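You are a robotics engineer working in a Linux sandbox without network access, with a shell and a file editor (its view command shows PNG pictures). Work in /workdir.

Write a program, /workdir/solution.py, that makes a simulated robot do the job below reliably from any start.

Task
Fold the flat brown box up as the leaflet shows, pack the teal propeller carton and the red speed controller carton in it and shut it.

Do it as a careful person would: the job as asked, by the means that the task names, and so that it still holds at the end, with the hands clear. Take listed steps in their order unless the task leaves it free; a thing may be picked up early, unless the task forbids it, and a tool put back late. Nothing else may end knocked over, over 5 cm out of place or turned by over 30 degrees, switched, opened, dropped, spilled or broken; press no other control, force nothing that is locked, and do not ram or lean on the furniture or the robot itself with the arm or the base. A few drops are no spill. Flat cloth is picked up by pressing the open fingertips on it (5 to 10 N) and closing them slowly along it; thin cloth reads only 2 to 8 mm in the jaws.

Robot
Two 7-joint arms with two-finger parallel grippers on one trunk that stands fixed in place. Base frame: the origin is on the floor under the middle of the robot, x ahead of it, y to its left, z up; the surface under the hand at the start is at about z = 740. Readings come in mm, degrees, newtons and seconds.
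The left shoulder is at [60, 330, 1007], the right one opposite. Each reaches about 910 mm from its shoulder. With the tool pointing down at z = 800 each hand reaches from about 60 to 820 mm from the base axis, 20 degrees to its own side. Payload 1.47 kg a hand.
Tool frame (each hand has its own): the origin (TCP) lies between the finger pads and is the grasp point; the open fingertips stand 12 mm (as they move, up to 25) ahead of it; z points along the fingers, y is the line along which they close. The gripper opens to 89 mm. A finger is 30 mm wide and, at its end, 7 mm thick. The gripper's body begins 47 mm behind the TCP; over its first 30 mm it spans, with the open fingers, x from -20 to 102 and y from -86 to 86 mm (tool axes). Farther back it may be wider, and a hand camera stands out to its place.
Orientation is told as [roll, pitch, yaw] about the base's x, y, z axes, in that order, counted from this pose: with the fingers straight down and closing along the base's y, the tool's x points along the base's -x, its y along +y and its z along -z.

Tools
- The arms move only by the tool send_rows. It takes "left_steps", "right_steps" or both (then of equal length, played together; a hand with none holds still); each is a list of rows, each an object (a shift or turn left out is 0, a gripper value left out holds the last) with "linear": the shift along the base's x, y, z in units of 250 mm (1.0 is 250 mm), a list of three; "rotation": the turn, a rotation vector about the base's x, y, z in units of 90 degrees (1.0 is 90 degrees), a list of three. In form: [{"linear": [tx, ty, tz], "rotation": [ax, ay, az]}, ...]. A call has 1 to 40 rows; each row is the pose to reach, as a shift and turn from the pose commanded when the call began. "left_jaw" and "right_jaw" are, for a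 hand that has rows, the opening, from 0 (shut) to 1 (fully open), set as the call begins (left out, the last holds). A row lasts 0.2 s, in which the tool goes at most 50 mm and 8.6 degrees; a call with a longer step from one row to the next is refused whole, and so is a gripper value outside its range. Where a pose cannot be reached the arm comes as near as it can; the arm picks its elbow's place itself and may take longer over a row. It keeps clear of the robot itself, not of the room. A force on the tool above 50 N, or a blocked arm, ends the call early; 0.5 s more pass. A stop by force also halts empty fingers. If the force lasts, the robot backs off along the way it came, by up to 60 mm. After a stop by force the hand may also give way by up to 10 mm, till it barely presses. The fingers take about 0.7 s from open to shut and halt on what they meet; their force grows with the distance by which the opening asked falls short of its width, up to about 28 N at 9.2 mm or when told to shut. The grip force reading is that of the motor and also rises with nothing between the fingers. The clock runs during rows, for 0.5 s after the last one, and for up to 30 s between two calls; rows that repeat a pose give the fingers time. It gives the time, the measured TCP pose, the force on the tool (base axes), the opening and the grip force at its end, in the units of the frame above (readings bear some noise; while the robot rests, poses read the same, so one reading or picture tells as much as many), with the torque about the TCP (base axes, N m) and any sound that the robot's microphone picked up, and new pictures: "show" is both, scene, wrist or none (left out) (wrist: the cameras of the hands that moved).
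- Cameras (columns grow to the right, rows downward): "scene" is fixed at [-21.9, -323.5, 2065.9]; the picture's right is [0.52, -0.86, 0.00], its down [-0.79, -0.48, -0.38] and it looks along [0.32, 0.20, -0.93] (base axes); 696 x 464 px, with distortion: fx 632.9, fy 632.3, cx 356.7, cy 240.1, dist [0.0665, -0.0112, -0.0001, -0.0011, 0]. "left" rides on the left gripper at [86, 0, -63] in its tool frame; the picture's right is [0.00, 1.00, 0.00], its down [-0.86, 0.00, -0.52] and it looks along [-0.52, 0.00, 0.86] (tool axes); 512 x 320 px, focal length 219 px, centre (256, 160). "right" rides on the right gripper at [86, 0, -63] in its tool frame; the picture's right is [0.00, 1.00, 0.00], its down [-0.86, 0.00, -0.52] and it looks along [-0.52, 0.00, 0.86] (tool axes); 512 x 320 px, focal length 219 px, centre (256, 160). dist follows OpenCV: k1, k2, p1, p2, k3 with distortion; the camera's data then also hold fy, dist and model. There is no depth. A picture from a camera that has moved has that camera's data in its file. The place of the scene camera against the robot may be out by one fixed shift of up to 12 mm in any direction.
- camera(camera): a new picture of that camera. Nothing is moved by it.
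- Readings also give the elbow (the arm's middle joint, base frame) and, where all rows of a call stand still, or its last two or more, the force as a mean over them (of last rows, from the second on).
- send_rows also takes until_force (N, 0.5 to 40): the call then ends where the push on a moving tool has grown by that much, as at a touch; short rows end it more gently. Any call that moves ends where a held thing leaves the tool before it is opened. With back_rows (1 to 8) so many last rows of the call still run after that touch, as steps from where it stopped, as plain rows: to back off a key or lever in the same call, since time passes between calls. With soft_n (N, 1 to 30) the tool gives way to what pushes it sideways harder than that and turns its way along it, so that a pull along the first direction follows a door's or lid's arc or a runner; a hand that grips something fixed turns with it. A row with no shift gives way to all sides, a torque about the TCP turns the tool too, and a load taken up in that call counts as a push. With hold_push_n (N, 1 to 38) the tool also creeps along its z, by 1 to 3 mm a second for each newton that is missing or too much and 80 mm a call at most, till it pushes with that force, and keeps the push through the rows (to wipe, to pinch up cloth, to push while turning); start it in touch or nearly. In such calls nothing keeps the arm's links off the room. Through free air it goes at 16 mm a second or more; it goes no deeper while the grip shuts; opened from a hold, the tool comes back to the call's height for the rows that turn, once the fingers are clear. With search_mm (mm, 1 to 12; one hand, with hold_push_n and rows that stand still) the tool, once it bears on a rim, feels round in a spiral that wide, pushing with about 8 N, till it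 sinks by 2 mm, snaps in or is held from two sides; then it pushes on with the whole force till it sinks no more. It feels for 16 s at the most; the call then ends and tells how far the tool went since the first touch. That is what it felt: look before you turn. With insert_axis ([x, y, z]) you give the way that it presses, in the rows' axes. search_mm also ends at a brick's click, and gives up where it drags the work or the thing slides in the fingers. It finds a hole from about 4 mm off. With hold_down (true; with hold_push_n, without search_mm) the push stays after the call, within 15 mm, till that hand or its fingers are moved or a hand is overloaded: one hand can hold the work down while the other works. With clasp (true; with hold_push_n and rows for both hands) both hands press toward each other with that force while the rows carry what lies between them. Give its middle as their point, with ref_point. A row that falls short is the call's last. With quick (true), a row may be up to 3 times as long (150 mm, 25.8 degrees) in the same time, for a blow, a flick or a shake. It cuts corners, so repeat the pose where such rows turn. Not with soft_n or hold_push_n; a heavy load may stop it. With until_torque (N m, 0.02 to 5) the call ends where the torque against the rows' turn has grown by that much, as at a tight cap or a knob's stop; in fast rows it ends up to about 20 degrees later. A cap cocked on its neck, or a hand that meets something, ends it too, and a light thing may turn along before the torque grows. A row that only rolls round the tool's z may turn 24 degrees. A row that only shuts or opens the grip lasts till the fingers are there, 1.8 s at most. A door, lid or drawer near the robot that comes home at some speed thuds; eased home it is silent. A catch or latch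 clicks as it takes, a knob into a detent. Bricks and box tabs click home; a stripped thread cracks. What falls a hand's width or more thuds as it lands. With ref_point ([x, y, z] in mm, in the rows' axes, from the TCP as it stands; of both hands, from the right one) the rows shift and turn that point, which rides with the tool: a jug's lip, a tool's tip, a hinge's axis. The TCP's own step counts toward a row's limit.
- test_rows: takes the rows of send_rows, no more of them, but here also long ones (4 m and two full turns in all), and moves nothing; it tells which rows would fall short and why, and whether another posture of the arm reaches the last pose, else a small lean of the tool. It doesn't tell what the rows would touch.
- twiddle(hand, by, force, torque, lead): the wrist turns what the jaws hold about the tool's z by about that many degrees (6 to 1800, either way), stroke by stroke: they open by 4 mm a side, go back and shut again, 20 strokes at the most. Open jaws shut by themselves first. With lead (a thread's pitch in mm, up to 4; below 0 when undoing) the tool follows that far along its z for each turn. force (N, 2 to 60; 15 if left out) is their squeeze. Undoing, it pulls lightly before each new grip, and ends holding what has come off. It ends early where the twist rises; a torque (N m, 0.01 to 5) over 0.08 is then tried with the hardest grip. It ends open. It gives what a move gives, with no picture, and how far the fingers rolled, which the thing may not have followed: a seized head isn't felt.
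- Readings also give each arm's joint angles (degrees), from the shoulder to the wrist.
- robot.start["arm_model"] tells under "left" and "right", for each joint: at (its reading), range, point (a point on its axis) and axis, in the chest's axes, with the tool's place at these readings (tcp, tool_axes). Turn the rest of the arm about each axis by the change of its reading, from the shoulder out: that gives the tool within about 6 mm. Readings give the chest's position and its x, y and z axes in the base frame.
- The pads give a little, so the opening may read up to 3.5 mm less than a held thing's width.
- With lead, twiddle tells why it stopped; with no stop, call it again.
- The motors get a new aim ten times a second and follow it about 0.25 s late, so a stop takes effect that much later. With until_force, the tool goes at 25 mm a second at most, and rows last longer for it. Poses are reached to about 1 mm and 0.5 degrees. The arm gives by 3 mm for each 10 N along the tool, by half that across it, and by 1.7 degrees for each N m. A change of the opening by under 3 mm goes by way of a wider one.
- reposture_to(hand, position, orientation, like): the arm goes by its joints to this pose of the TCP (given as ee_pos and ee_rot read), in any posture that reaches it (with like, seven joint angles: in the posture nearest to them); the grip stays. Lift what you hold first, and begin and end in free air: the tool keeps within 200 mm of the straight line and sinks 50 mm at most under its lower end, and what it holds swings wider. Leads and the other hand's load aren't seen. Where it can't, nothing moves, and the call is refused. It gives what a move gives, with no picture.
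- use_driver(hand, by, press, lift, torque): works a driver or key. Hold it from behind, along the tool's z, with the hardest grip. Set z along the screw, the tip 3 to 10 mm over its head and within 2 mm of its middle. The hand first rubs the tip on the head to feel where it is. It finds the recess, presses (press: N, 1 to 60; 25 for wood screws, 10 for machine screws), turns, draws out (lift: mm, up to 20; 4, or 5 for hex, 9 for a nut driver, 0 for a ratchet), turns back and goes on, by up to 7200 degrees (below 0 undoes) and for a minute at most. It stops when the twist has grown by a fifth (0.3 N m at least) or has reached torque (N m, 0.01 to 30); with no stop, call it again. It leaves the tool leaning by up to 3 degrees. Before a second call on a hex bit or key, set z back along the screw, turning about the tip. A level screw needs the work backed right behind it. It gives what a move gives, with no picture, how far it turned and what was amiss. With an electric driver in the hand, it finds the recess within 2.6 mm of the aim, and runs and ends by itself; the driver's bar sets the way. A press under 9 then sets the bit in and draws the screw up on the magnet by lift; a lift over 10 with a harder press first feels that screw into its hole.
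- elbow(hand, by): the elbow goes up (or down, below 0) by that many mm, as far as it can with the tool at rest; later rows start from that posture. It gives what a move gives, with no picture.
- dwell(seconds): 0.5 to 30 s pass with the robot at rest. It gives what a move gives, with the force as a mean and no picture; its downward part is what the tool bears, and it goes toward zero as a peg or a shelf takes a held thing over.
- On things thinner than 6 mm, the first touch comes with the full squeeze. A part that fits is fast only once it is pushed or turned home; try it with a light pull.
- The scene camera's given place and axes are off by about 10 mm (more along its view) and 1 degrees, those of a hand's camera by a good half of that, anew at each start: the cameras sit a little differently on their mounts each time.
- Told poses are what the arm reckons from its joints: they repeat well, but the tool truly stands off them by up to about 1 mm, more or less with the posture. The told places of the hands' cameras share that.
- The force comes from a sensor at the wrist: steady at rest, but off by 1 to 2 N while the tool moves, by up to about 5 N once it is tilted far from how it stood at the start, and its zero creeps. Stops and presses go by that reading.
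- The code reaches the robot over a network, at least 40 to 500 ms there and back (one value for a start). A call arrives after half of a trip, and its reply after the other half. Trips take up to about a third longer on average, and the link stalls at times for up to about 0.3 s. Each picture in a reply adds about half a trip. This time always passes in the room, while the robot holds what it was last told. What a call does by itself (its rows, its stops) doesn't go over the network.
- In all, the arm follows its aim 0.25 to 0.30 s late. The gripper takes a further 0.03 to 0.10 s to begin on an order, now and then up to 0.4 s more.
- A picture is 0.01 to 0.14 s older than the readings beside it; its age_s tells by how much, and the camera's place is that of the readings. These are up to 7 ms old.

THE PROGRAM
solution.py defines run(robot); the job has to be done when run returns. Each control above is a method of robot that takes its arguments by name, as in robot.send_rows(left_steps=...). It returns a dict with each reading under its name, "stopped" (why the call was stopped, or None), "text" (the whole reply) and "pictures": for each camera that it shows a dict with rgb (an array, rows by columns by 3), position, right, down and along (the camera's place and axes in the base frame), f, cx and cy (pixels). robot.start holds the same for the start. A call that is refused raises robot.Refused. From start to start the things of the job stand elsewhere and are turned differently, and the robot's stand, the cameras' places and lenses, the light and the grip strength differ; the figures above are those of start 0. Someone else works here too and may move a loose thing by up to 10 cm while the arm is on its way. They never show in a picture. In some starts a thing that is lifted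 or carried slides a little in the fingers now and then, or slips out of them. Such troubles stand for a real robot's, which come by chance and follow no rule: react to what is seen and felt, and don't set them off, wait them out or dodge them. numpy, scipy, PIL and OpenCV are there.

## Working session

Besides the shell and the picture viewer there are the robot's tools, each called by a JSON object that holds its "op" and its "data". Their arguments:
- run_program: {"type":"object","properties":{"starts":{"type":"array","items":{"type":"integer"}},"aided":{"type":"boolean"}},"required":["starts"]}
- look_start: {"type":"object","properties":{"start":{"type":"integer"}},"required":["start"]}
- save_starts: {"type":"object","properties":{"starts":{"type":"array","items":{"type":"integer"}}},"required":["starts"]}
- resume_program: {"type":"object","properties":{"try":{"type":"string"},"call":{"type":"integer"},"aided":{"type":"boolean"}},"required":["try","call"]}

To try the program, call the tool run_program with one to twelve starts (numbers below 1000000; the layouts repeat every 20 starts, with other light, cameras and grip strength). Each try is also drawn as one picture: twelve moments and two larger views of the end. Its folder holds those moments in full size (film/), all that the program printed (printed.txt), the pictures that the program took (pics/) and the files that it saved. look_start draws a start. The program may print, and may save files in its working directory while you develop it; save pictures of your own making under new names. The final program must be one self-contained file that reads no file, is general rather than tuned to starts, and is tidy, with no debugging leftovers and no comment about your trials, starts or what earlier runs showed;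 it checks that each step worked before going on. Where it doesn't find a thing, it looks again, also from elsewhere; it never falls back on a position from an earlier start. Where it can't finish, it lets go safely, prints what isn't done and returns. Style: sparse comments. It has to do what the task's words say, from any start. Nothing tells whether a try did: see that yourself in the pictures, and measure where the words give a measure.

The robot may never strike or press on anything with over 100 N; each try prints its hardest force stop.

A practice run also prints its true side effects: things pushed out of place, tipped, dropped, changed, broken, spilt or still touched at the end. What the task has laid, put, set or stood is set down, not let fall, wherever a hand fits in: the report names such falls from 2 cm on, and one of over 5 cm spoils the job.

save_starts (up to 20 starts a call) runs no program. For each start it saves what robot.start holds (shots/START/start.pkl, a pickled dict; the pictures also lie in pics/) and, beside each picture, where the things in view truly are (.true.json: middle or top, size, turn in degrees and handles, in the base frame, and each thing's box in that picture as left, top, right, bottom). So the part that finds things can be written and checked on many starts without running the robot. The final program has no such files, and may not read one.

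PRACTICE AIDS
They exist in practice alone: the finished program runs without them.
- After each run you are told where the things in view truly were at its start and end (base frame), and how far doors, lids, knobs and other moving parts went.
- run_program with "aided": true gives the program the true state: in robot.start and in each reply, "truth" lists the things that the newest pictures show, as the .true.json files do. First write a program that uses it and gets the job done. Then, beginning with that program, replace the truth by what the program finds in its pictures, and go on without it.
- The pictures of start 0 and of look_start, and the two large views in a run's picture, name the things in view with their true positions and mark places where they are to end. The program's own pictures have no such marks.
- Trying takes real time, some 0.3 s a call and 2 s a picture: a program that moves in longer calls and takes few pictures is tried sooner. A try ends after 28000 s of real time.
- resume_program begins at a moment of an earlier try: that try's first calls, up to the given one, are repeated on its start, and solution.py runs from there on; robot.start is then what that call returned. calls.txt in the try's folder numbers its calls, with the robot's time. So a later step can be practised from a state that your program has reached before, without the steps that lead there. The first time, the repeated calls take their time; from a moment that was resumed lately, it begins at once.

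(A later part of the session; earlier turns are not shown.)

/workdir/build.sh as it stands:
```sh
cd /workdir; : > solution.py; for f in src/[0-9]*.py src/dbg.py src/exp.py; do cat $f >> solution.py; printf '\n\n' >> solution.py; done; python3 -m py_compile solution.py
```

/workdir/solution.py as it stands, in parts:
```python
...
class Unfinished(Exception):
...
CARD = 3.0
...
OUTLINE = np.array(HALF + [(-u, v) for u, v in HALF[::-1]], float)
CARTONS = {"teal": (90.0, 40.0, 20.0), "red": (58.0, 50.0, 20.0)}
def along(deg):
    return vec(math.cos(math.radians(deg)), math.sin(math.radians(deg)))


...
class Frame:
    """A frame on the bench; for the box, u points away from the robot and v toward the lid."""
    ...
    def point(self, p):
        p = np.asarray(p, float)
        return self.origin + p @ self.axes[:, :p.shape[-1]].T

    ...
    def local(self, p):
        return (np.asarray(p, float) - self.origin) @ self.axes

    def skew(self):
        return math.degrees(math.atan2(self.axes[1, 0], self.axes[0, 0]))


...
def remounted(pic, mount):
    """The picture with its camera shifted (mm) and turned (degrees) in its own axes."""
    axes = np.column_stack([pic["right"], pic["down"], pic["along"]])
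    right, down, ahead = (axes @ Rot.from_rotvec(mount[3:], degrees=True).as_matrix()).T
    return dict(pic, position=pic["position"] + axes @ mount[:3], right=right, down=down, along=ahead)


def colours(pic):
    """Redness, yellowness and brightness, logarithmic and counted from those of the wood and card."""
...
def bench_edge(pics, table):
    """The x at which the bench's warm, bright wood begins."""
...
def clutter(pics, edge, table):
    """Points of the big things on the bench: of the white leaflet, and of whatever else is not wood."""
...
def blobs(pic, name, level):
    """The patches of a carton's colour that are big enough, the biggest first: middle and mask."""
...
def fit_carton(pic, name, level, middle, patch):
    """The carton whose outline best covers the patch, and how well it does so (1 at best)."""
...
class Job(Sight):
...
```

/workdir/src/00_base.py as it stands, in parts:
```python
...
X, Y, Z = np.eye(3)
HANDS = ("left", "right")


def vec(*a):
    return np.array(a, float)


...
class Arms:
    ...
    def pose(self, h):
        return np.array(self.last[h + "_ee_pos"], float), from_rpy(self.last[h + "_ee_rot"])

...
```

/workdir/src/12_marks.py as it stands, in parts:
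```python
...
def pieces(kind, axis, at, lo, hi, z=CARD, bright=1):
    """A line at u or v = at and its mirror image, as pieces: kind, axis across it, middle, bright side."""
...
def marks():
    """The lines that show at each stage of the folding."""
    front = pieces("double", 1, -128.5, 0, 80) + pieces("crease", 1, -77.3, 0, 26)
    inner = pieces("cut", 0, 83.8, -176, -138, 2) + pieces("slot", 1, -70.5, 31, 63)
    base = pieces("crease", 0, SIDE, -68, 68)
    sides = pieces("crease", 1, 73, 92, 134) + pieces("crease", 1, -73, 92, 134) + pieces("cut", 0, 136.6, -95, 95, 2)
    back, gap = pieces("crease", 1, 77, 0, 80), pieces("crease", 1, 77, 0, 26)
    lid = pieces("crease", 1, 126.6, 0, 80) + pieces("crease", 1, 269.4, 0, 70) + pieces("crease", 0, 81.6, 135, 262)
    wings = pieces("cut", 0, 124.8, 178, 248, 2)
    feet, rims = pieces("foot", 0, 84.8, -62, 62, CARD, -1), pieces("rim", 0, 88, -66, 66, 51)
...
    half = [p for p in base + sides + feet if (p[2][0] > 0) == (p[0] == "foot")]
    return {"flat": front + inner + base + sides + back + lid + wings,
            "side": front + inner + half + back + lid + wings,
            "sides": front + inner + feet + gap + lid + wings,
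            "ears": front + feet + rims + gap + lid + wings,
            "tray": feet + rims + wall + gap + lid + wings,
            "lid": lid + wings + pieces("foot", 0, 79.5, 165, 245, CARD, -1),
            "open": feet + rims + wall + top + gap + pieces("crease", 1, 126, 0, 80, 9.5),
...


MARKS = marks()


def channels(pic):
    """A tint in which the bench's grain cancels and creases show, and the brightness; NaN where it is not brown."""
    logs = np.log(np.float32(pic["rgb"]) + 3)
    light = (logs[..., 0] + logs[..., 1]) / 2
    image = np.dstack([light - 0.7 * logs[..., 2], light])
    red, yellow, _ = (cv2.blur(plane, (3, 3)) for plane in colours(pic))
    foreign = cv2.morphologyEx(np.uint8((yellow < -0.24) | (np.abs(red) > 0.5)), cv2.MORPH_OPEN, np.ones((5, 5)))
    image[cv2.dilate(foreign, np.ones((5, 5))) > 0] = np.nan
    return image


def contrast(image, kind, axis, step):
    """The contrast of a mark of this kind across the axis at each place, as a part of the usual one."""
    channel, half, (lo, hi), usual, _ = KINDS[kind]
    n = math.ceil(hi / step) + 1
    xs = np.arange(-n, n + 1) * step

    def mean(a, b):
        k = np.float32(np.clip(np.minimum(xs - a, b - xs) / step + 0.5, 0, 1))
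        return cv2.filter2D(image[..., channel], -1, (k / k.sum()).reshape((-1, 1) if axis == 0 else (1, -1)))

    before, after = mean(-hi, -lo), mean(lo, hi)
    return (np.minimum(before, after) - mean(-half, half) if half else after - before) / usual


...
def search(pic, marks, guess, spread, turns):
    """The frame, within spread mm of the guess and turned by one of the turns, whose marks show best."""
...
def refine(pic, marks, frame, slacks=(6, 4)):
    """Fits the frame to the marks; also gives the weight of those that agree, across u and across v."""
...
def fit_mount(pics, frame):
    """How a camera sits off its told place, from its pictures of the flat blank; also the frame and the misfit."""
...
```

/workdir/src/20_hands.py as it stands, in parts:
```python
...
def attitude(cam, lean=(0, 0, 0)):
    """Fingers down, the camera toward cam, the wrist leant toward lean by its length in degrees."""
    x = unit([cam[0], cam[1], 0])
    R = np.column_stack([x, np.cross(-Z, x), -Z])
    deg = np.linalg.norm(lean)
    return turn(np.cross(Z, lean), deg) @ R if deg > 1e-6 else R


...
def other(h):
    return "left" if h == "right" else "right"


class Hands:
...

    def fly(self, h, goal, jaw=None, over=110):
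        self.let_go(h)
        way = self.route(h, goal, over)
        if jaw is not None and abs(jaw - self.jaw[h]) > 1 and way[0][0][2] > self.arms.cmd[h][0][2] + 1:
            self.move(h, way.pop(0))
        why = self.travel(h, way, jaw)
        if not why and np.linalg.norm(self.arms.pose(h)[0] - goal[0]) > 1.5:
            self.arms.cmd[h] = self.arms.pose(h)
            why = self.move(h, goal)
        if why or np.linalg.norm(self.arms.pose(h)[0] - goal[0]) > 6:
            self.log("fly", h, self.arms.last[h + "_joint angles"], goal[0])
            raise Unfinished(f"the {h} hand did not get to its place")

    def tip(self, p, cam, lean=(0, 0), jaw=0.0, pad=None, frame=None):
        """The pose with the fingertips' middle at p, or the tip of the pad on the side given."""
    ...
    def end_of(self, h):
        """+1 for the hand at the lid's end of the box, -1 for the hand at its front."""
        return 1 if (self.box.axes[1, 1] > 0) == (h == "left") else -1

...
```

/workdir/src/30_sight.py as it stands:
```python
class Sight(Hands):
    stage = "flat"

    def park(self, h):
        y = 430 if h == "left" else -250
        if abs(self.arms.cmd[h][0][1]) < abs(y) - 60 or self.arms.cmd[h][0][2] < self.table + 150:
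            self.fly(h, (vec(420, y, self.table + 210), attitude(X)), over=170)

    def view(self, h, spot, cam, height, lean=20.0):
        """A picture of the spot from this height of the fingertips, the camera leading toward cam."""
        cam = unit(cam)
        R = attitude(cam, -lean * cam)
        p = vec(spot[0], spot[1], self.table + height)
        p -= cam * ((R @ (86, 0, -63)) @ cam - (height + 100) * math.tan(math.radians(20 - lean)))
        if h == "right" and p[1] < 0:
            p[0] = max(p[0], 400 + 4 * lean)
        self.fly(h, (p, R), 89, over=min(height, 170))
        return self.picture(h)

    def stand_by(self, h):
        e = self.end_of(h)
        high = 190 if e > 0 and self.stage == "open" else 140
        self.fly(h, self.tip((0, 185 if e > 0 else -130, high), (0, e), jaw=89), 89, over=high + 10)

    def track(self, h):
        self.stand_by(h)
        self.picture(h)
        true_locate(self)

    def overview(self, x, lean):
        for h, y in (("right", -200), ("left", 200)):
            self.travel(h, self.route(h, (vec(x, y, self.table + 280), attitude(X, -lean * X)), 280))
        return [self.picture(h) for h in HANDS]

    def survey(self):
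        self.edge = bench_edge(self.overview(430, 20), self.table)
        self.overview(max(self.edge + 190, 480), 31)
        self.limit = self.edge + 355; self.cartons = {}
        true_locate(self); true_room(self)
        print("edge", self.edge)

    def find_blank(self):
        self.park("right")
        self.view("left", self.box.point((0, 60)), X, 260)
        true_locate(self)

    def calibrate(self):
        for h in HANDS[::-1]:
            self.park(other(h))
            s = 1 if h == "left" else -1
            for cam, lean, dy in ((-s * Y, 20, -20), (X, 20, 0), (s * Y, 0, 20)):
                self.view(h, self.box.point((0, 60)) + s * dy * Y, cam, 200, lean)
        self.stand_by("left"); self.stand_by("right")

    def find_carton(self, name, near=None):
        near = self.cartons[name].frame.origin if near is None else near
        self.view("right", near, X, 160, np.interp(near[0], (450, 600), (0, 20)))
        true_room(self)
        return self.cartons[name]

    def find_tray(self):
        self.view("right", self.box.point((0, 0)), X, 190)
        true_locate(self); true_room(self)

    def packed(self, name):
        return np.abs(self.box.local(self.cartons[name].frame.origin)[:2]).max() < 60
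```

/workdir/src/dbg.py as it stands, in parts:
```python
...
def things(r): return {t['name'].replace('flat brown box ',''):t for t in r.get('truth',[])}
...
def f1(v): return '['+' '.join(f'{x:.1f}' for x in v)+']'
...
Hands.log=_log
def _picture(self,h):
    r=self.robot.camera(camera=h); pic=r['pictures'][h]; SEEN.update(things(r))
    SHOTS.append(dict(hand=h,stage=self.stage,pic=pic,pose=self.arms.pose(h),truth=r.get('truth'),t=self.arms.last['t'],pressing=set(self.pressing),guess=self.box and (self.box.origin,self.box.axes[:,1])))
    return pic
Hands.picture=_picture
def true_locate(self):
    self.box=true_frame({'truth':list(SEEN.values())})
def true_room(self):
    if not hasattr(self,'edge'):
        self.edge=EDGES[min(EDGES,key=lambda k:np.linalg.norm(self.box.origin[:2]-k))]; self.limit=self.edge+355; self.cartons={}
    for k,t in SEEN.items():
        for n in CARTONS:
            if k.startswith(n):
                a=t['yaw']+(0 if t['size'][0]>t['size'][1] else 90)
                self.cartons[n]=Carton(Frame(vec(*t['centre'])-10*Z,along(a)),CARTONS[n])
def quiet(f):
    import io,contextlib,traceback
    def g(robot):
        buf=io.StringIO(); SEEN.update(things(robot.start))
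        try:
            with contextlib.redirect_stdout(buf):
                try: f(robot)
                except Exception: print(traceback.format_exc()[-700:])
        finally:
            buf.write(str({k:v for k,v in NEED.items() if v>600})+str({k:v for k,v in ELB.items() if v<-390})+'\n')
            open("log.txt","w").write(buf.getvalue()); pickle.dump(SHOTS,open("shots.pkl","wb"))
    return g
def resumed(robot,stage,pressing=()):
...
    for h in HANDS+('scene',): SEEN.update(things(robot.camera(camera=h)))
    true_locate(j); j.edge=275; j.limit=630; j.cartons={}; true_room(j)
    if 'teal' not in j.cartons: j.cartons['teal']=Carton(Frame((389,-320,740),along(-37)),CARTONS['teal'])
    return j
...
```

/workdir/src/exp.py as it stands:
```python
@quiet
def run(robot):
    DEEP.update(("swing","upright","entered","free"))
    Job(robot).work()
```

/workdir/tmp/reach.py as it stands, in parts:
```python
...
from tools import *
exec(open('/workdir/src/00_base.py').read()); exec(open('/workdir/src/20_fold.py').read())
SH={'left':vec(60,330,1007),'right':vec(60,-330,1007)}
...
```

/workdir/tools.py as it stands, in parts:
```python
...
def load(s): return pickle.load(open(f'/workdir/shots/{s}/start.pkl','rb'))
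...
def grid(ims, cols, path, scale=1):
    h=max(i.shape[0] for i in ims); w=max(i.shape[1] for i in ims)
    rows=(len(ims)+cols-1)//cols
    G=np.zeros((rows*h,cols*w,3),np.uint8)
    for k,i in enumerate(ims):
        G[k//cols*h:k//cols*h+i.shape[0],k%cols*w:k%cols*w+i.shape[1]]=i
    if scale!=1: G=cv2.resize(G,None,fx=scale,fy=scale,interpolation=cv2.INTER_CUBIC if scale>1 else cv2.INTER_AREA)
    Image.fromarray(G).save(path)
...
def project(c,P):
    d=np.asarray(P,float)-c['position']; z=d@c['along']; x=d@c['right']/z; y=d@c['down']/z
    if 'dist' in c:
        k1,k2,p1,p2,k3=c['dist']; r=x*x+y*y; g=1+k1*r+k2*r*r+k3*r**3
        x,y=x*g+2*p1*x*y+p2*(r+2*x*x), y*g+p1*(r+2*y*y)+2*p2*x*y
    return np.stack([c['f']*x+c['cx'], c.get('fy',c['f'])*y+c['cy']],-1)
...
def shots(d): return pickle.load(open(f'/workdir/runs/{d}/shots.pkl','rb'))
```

View /workdir/tmp/a.png

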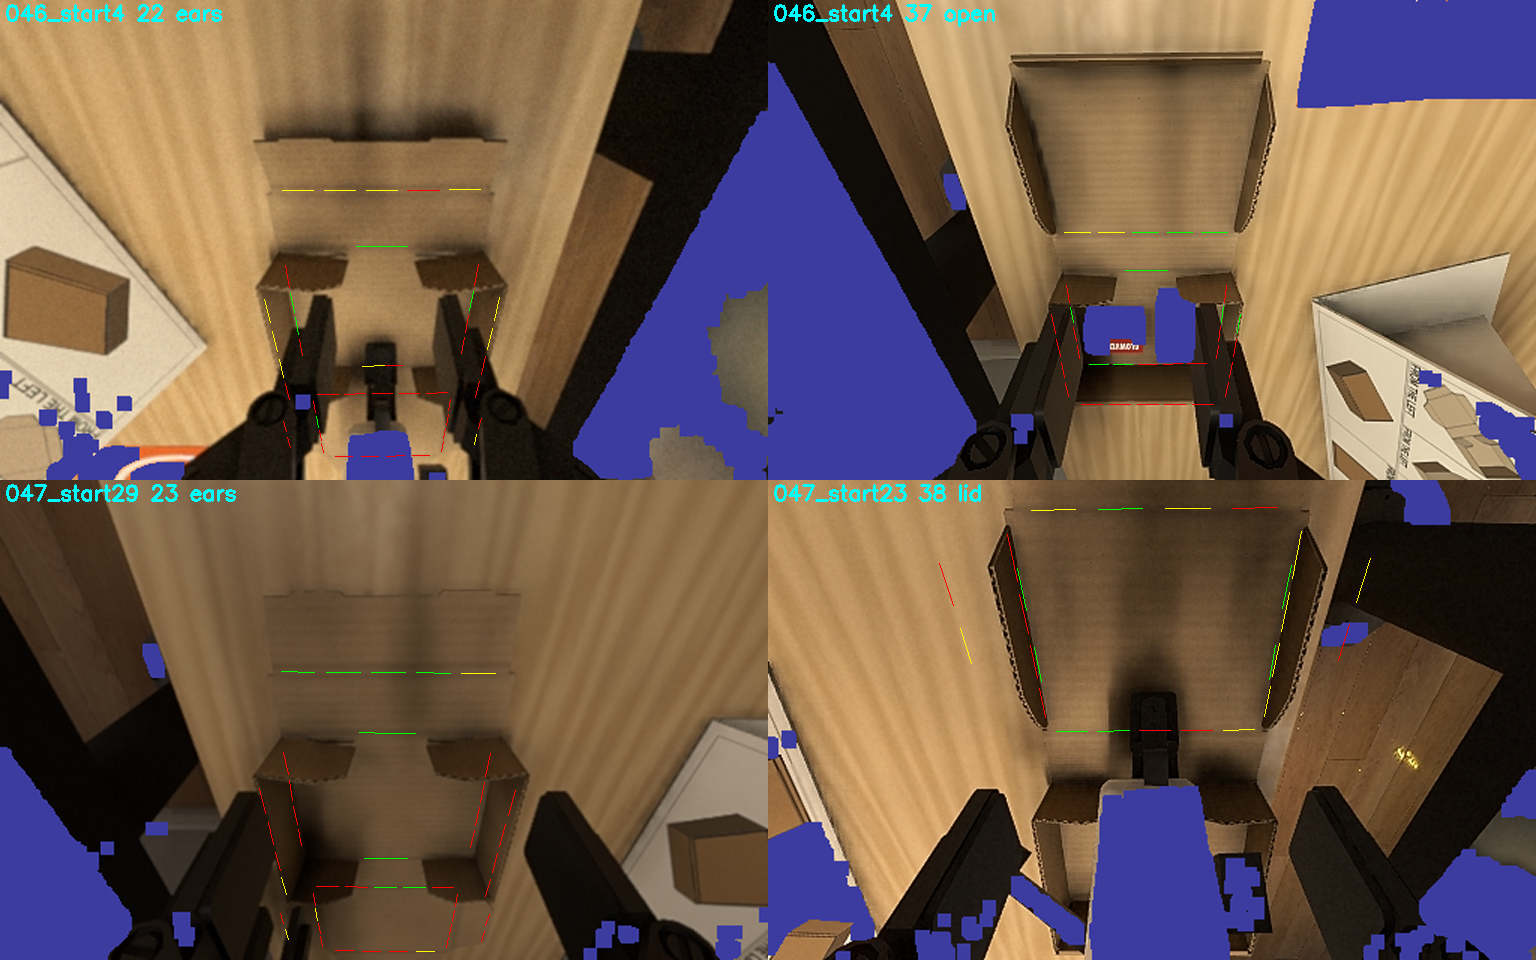

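```bash
cd /workdir; python3 - <<'E'
p='src/12_marks.py'; s=open(p).read()
a=s.index("def channels"); b=s.index("def contrast")
s=s[:a]+'''def channels(pic):
    """A tint in which the bench's grain cancels and creases show, and the brightness; NaN on what is nearly black."""
    logs = np.log(np.float32(pic["rgb"]) + 3)
    light = (logs[..., 0] + logs[..., 1]) / 2
    image = np.dstack([light - 0.7 * logs[..., 2], light])
    black = cv2.morphologyEx(np.uint8(light < np.percentile(light, 80) - 1.55), cv2.MORPH_OPEN, np.ones((7, 7)))
    image[cv2.dilate(black, np.ones((5, 5))) > 0] = np.nan
    return image


'''+s[b:]
a=s.index("    lid = pieces("); b=s.index("MARKS = marks()")
s=s[:a]+'''    lid = pieces("crease", 1, 126.6, 0, 80) + pieces("crease", 1, 269.4, 0, 70)
    wings = pieces("crease", 0, 81.6, 135, 262) + pieces("cut", 0, 124.8, 178, 248, 2)
    raised = pieces("foot", 0, 79.5, 140, 262, CARD, -1)
    feet, rims = pieces("foot", 0, 84.8, -62, 62, CARD, -1), pieces("rim", 0, 88, -66, 66, 51)
    wall, top = pieces("foot", 1, -67.8, 0, 78), pieces("rim", 1, -77.3, 0, 80, 51, -1)

    def half(flat, upright):
        return [p for p in flat if p[2][0] < 0] + [p for p in upright if p[2][0] > 0]

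    return {"flat": front + inner + base + sides + back + lid + wings,
            "one side": front + inner + half(base + sides, feet) + back + lid + wings,
            "sides": front + inner + feet + gap + lid + wings,
            "ears": front + feet + rims + gap + lid + wings,
            "tray": feet + rims + wall + gap + lid + wings,
            "lid": lid + wings,
            "one wing": lid + half(wings, raised),
            "wings": lid + raised,
            "open": feet + rims + wall + top + gap + pieces("crease", 1, 126, 0, 80, 9.5),
            "shut": rims + top + pieces("rim", 1, 79, 0, 80, 51)}


'''+s[b:]
open(p,'w').write(s)

open('src/30_sight.py','w').write('''class Sight(Hands):
    """Finds the box and the cartons with the hands' cameras."""

    def __init__(self, robot):
        super().__init__(robot)
        self.mount = {h: np.zeros(6) for h in HANDS}
        self.stage = "flat"
        self.edge = self.leaflet = self.pad = None
        self.cartons = {}

    def picture(self, h):
        return remounted(self.robot.camera(camera=h)["pictures"][h], self.mount[h])

    def park(self, h):
        y = 430 if h == "left" else -230
        if abs(self.arms.cmd[h][0][1]) < abs(y) - 60 or self.arms.cmd[h][0][2] < self.table + 150:
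            self.fly(h, (vec(440, y, self.table + 210), attitude(X)), over=170)

    def view(self, h, spot, cam, height, lean=20.0):
        """A picture of the spot from this height, the camera leading toward cam."""
        R = attitude(cam, -lean * cam)
        p = vec(spot[0], spot[1], self.table + height)
        p -= cam * ((R @ (86, 0, -63)) @ cam - (height + 100) * math.tan(math.radians(20 - lean)))
        wrist = p - 247 * R[:, 2] - SHOULDERS[h]
        p[0] += max(0, math.sqrt(max(0, 330 ** 2 - wrist[1] ** 2)) - wrist[0])
        self.fly(h, (p, R), 89, over=min(height, 170), exact=False)
        return self.picture(h)

    def stand_by(self, h, aside=0.0):
        e = self.end_of(h)
        high = 190 if e > 0 and self.stage == "open" else 140
        self.fly(h, self.tip((aside, 185 if e > 0 else -130, high), (0, e), jaw=89), 89, over=high + 10, exact=False)

    # ---- the box ----

    def locate(self, pic, wide):
        """Updates the box's frame from a picture; gives how far it has moved, or None if it does not show."""
        marks = MARKS[self.stage]
        score, frame = search(pic, marks, self.box, 16, np.arange(-4.5, 5, 1.5))
        if wide:
            far = search(pic, marks, self.box, 130, np.arange(-33, 34, 1.5))
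            score, frame = far if far[0] > 1.25 * score else (score, frame)
        frame, support = refine(pic, marks, frame)
        self.note(frame, score, support)
        if support.min() < 2 or support.sum() < 7:
            return None
        moved = np.linalg.norm(frame.point(OUTLINE) - self.box.point(OUTLINE), axis=1).max()
        self.box = frame
        return moved

    def track(self, h):
        """Looks at the box from this hand's end of it, again if it has moved or does not show."""
        for tries, aside in enumerate((0, 0, -35, 35, 0)):
            self.stand_by(h, aside)
            moved = self.locate(self.picture(h), wide=tries > 1 or not self.pressing)
            if moved is not None and moved < 30:
                return
        raise Unfinished("the box is not to be seen")

    def find_box(self, h, v, height):
        """Looks down on the box around v, from other places if need be; gives the picture."""
        self.park(other(h))
        for dx, dy in ((0, 0), (0, 0), (40, -50), (-40, 50), (0, -120), (0, 0)):
            pic = self.view(h, self.box.point((0, v)) + (dx, dy, 0), X, height)
            moved = self.locate(pic, wide=True)
            if moved is not None and moved < 45:
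                return pic
        raise Unfinished("the box is not to be seen")

    def overview(self, h, x, y, lean=31):
        self.fly(h, (vec(x, y, self.table + 280), attitude(X, -lean * X)), 89, over=280, exact=False)
        return self.picture(h)

    def survey(self):
        """Finds the bench's edge, what stands on the bench, the blank and the cartons."""
        self.edge = bench_edge([self.overview(h, 440, y, 20) for h, y in (("right", -200), ("left", 200))][::-1], self.table)
        x = max(self.edge + 190, 490)
        pics = [self.overview("right", x, -200), self.overview("left", x, 200)]
        self.leaflet, self.pad = clutter(pics, self.edge, self.table)
        for y in (200, 330, 70):
            pic = pics[1] if y == 200 else self.overview("left", x, y)
            guesses = [Frame((self.edge + 180, y, self.table), v) for v in (Y, -Y)]
            score, self.box = max((search(pic, MARKS["flat"], g, 190, np.arange(-45, 46, 1.5)) for g in guesses),
                                  key=lambda found: found[0])
            if score > 24 and self.locate(pic, wide=False) is not None:
                break
        else:
            raise Unfinished("the flat box was not found")
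        self.spot_cartons(pics[0])

    def calibrate(self):
        """Finds how each camera sits on its hand from three views of the flat blank."""
        for h in HANDS[::-1]:
            self.park(other(h))
            out = Y if h == "left" else -Y
            for _ in range(3):
                self.mount[h] = np.zeros(6)
                middle = self.box.point((0, 60))
                pics = [self.view(h, middle + dy * out, cam, height, lean)
                        for cam, lean, dy, height in ((-out, 20, -100, 180), (X, 20, 0, 220), (out, 0, 150, 190))]
                self.locate(pics[-1], wide=True)
                mount, frame, misfit = fit_mount(pics, self.box)
                self.note(frame, misfit, mount)
                if misfit < 0.8:
                    self.mount[h], self.box = mount, frame
                    break
            else:
                raise Unfinished(f"the {h} camera's views of the blank do not agree")

    # ---- the cartons ----

    def see_carton(self, pic, name, good=0.85):
        """Updates a carton's place from a picture; tells whether it showed whole."""
        for middle, patch in blobs(pic, name, self.table)[:3]:
            if middle[0] > self.edge - 20 and not patch[[0, -1]].any() and not patch[:, [0, -1]].any():
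                carton, match = fit_carton(pic, name, self.table, middle, patch)
                self.note(carton, name, match)
                if match > good:
                    self.cartons[name] = carton
                    return True
        return False

    def spot_cartons(self, pic):
        for name in CARTONS:
            if not self.see_carton(pic, name, 0.75):
                self.find_carton(name)

    def find_carton(self, name, near=None):
        """Looks at a carton from close by, searching the bench if it is not where it was."""
        if near is None and name in self.cartons:
            near = self.cartons[name].frame.origin
        places = [(150, -220), (330, -220), (150, 0), (330, 0), (150, -340)]
        while True:
            if near is not None:
                pic = self.view("right", near, X, 160, np.interp(near[0], (450, 600), (0, 20)))
                if self.see_carton(pic, name):
                    return self.cartons[name]
            if not places:
                raise Unfinished(f"the {name} carton was not found")
            dx, y = places.pop(0)
            seen = blobs(self.overview("right", max(self.edge + dx, 490), y), name, self.table)
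            near = next((middle for middle, _ in seen if middle[0] > self.edge - 20 and abs(middle[1]) < 520), None)

    def packed(self, pic, name):
        return any(np.all(np.abs(self.box.local(middle)[:2]) < (72, 62)) for middle, _ in blobs(pic, name, self.table + CARD))
''')

p='src/00_base.py'; s=open(p).read()
s=s.replace('HANDS = ("left", "right")\n','HANDS = ("left", "right")\nSHOULDERS = {"left": np.array([60.0, 330, 1007]), "right": np.array([60.0, -330, 1007])}\n')
open(p,'w').write(s)

p='src/20_hands.py'; s=open(p).read()
s=s.replace("def fly(self, h, goal, jaw=None, over=110):","def fly(self, h, goal, jaw=None, over=110, exact=True):")
s=s.replace("if not why and np.linalg.norm(self.arms.pose(h)[0] - goal[0]) > 1.5:","if exact and not why and np.linalg.norm(self.arms.pose(h)[0] - goal[0]) > 1.5:")
s=s.replace("- goal[0]) > 6:","- goal[0]) > (6 if exact else 120):")
open(p,'w').write(s)

p='src/dbg.py'; s=open(p).read()
a=s.index("def _picture"); b=s.index("def quiet")
s=s[:a]+'''def _picture(self,h):
    r=self.robot.camera(camera=h); pic=r['pictures'][h]; SEEN.update(things(r))
    SHOTS.append(dict(hand=h,stage=self.stage,pic=pic,pose=self.arms.pose(h),truth=r.get('truth',[]),t=self.arms.last['t'],pressing=set(self.pressing),mount=self.mount[h],guess=self.box and (self.box.origin,self.box.axes[:,1])))
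    return remounted(pic,self.mount[h])
Sight.picture=_picture
def tframe(sh):
    T=things(sh)
    if 'flat brown box' not in T: return None
    b=T['flat brown box']; c=np.array(b['centre'][:2],float); a=np.radians(b['yaw']); v=np.array([-np.sin(a),np.cos(a)]); u=np.array([v[1],-v[0]])
    P=np.array([c]+[T[k]['centre'][:2] for k in ('front wall','wall top','inner wall','back wall','lid','lid flap') if k in T],float)-c
    A=np.vstack([np.column_stack([np.ones(len(P)),P@v]),[0,57]]); k=np.linalg.lstsq(A,np.append(P@u,0),rcond=None)[0]
    return Frame(np.append(c+k[0]*u,740),v+k[1]*u)
def _note(self,f,a,b):
    sh=SHOTS[-1]; head=f"   see {len(SHOTS)-1} {sh['hand'][0]} {self.stage}"
    if isinstance(f,Carton):
        t=[t for k,t in things(sh).items() if k.startswith(a)]; e=''
        if t:
            t=t[0]; yaw=t['yaw']+(0 if t['size'][0]>t['size'][1] else 90)
            e='err '+f1([*(f.frame.origin-t['centre'])[:2],(math.degrees(math.atan2(f.frame.axes[1,1],f.frame.axes[0,1]))-yaw+90)%180-90])
        print(head,a,f.size[2],f1(f.frame.origin[:2]),f'{b:.2f}',e)
    else:
        t=tframe(sh); e=''
        if t: p=t.local(sh['pose'][0])[:2].clip(-200,200); e='err '+f1([*(t.local(f.point(p))[:2]-p),f.skew()-t.skew()])
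        print(head,f1([*f.origin[:2],f.skew()]),f'{a:.1f}',f1(b),e)
Sight.note=_note
'''+s[b:]
a=s.index("def resumed"); b=s.index("SH={")
s=s[:a]+'''def resumed(robot,stage,run,pressing=()):
    j=Job(robot); j.stage=stage; j.pressing={h:(j.arms.pose(h)[0]+5*Z,j.arms.pose(h)[1]) for h in pressing}
    j.mount={h:np.array(m) for h,m in zip(HANDS,run['mount'])}; j.edge=run['edge']; j.box=Frame((*run['box'][:2],740),along(run['box'][2]))
    return j
'''+s[b:]
s=s.replace("EDGES=","_E=") if False else s
import re
s=re.sub(r"EDGES=\{.*\n","",s)
open(p,'w').write(s)
open('src/exp.py','w').write('''@quiet
def run(robot):
    j=Job(robot); j.survey()
    print('edge',j.edge,'leaflet',len(j.leaflet),len(j.leaflet) and j.leaflet[:,0].min()-j.edge,'pad',len(j.pad),len(j.pad) and f1(j.pad.min(0)[:2]-(j.edge,0)))
    for n in CARTONS: j.find_carton(n)
''')
E
sh build.sh; cat > tmp/cart.py <<'E'
import sys,time; sys.path.insert(0,'/workdir')
import tools; from tools import shots
from solution import *
M=pickle.load(open('tmp/mounts.pkl','rb'))
for d in ['046_start4','047_start23','048_start27','048_start35']:
    for i,sh in enumerate(shots(d)):
        if sh['hand']!='right' or (sh['pose'][0][1]>-30): continue
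        pic=remounted(sh['pic'],M[d,'right'])
        for n in CARTONS:
            t=[t for k,t in things(sh).items() if k.startswith(n)]
            if not t or np.linalg.norm(sh['pose'][0][:2]-t[0]['centre'][:2])>(90 if i>3 else 400): continue
            t=t[0]; B=blobs(pic,n,740)
            if not B: print(d,i,n,'none'); continue
            t0=time.time(); f,m=fit_carton(pic,n,740,*B[0]); yaw=t['yaw']+(0 if t['size'][0]>t['size'][1] else 90)
            print(d,i,n,len(B),int(sh['pose'][0][2]-740),f.size[2],f'{m:.2f}',f1([*(f.frame.origin-t['centre'])[:2],(math.degrees(math.atan2(f.frame.axes[1,1],f.frame.axes[0,1]))-yaw+90)%180-90]),f'{time.time()-t0:.1f}s')
E
python3 tmp/cart.py
```

```text
046_start4 1 teal 1 279 20.0 0.95 [-0.1 1.1 0.9] 0.2s
046_start4 1 red 1 279 58.0 0.96 [6.7 6.4 11.0] 0.5s
046_start4 32 teal 1 170 20.0 0.96 [0.0 1.3 -0.5] 0.2s
046_start4 35 red 1 169 20.0 0.92 [-0.5 0.5 -0.4] 0.6s
047_start23 1 teal 1 280 20.0 0.89 [-0.4 -1.8 0.1] 0.7s
047_start23 1 red none
047_start23 3 teal none
047_start23 3 red 1 280 20.0 0.90 [-0.8 1.3 -3.2] 0.5s
047_start23 4 red 1 169 20.0 0.92 [-1.2 -0.6 1.0] 0.6s
047_start23 5 red 1 169 20.0 0.93 [-1.4 -0.3 0.6] 0.6s
047_start23 6 teal 1 169 20.0 0.96 [-0.2 -0.5 -0.8] 0.2s
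047_start23 6 red 1 169 20.0 0.94 [-1.8 1.2 1.5] 0.2s
047_start23 7 teal 1 170 20.0 0.96 [0.1 -0.8 -0.9] 0.2s
047_start23 40 teal 1 170 20.0 0.95 [0.2 -0.6 -0.6] 0.2s
047_start23 43 red 1 169 20.0 0.93 [-0.6 -0.4 0.8] 0.6s
048_start27 1 teal 1 279 20.0 0.90 [-1.2 -1.9 -1.0] 0.6s
048_start27 1 red 1 279 20.0 0.90 [-0.9 -1.2 -1.0] 0.5s
048_start27 3 teal 1 279 20.0 0.89 [-0.2 -1.1 0.5] 0.6s
048_start27 3 red 1 279 20.0 0.90 [-0.7 -0.4 -0.1] 0.5s
048_start27 36 teal 1 159 20.0 0.96 [-0.4 -1.7 -0.3] 0.2s
048_start27 37 teal 1 68 20.0 0.96 [-0.3 -2.4 -0.4] 0.2s
048_start27 40 red 1 160 20.0 0.94 [-1.5 -1.6 -0.2] 0.2s
048_start27 41 red 1 67 20.0 0.96 [-1.9 -1.5 0.3] 0.2s
048_start35 1 teal 1 279 20.0 0.86 [-1.5 0.6 2.4] 0.6s
048_start35 1 red 1 279 20.0 0.89 [-0.3 1.4 1.5] 0.5s
048_start35 3 teal 1 279 20.0 0.86 [0.1 0.2 1.3] 0.6s
048_start35 3 red 1 279 20.0 0.89 [0.1 0.6 -1.7] 0.5s
048_start35 32 teal 1 161 20.0 0.90 [-3.0 1.3 3.5] 0.5s
048_start35 33 teal 1 70 20.0 0.97 [-1.1 2.7 0.4] 0.2s
048_start35 36 red 1 159 20.0 0.93 [-1.5 0.6 0.2] 0.2s
048_start35 37 red 1 68 20.0 0.90 [-2.8 1.1 -0.1] 0.5s
```

```bash
cd /workdir; cat > tmp/glare.py <<'E'
import sys,time; sys.path.insert(0,'/workdir')
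import tools; from tools import shots,grid
from solution import *
ims=[]
for d,i,n in (('047_start23',1,'red'),('047_start23',3,'teal'),('046_start4',1,'teal'),('048_start35',32,'teal'),('048_start35',37,'red'),('048_start34',3,'red')):
    sh=shots(d)[i]; pic=sh['pic']; t=[t for k,t in things(sh).items() if k.startswith(n)][0]; x,y=project(pic,t['centre']).astype(int); r=50 if i>10 else 35
    c=colours(pic); sl=np.s_[max(y-r,0):y+r,x-r:x+r]
    big=lambda a: cv2.resize(a,(240,240),interpolation=cv2.INTER_NEAREST)
    g=lambda a,k: np.repeat(np.uint8(np.clip(128+k*a,0,255))[...,None],3,2)
    ims+=[big(pic['rgb'][sl]),big(g(c[0][sl],200)),big(g(c[1][sl],200))]
    print(d,i,n,[np.percentile(p[y-7:y+7,x-7:x+7],[10,50,90]).round(2).tolist() for p in c])
grid(ims,6,'tmp/a.png')
E
python3 tmp/glare.py
```

```text
047_start23 1 red [[-0.25, -0.09, 0.07], [-0.39, -0.29, -0.27], [0.27, 0.4, 0.5]]
047_start23 3 teal [[-0.25, -0.23, -0.23], [-0.4, -0.36, -0.31], [0.39, 0.51, 0.52]]
046_start4 1 teal [[-0.74, -0.5, -0.34], [-0.3, -0.29, -0.28], [-0.45, -0.2, 0.13]]
048_start35 32 teal [[-1.28, -0.9, -0.25], [-0.32, -0.3, -0.27], [-0.77, -0.59, 0.3]]
048_start35 37 red [[0.15, 0.81, 0.93], [-0.21, -0.19, -0.17], [-1.04, -0.98, -0.47]]
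048_start34 3 red [[0.23, 0.3, 0.38], [-0.26, -0.25, -0.23], [-0.05, 0.05, 0.12]]
```

View /workdir/tmp/a.png

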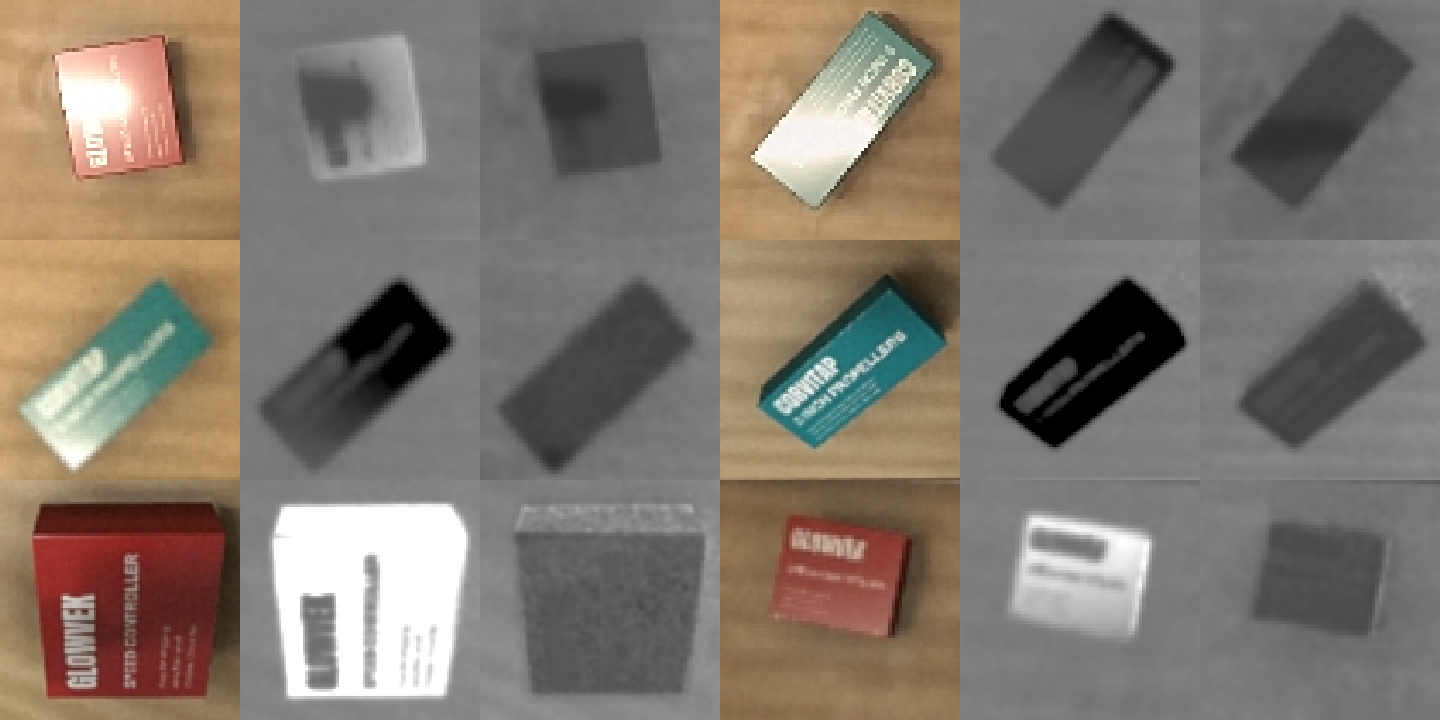

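```bash
cd /workdir; ls; ls src; wc -l src/*.py; cat build.sh
```

```text
__pycache__
build.sh
last.sh
logs.sh
old
pics
runs
shots
solution.py
src
start0
tmp
tools.py
view.sh
00_base.py
05_shape.py
10_eyes.py
12_marks.py
20_hands.py
30_sight.py
40_job.py
dbg.py
exp.py
quiet.py
  119 src/00_base.py
   64 src/05_shape.py
  118 src/10_eyes.py
  167 src/12_marks.py
  143 src/20_hands.py
  145 src/30_sight.py
  421 src/40_job.py
   78 src/dbg.py
    5 src/exp.py
   12 src/quiet.py
 1272 total
cd /workdir; : > solution.py; for f in src/[0-9]*.py src/dbg.py src/exp.py; do cat $f >> solution.py; printf '\n\n' >> solution.py; done; python3 -m py_compile solution.py
```

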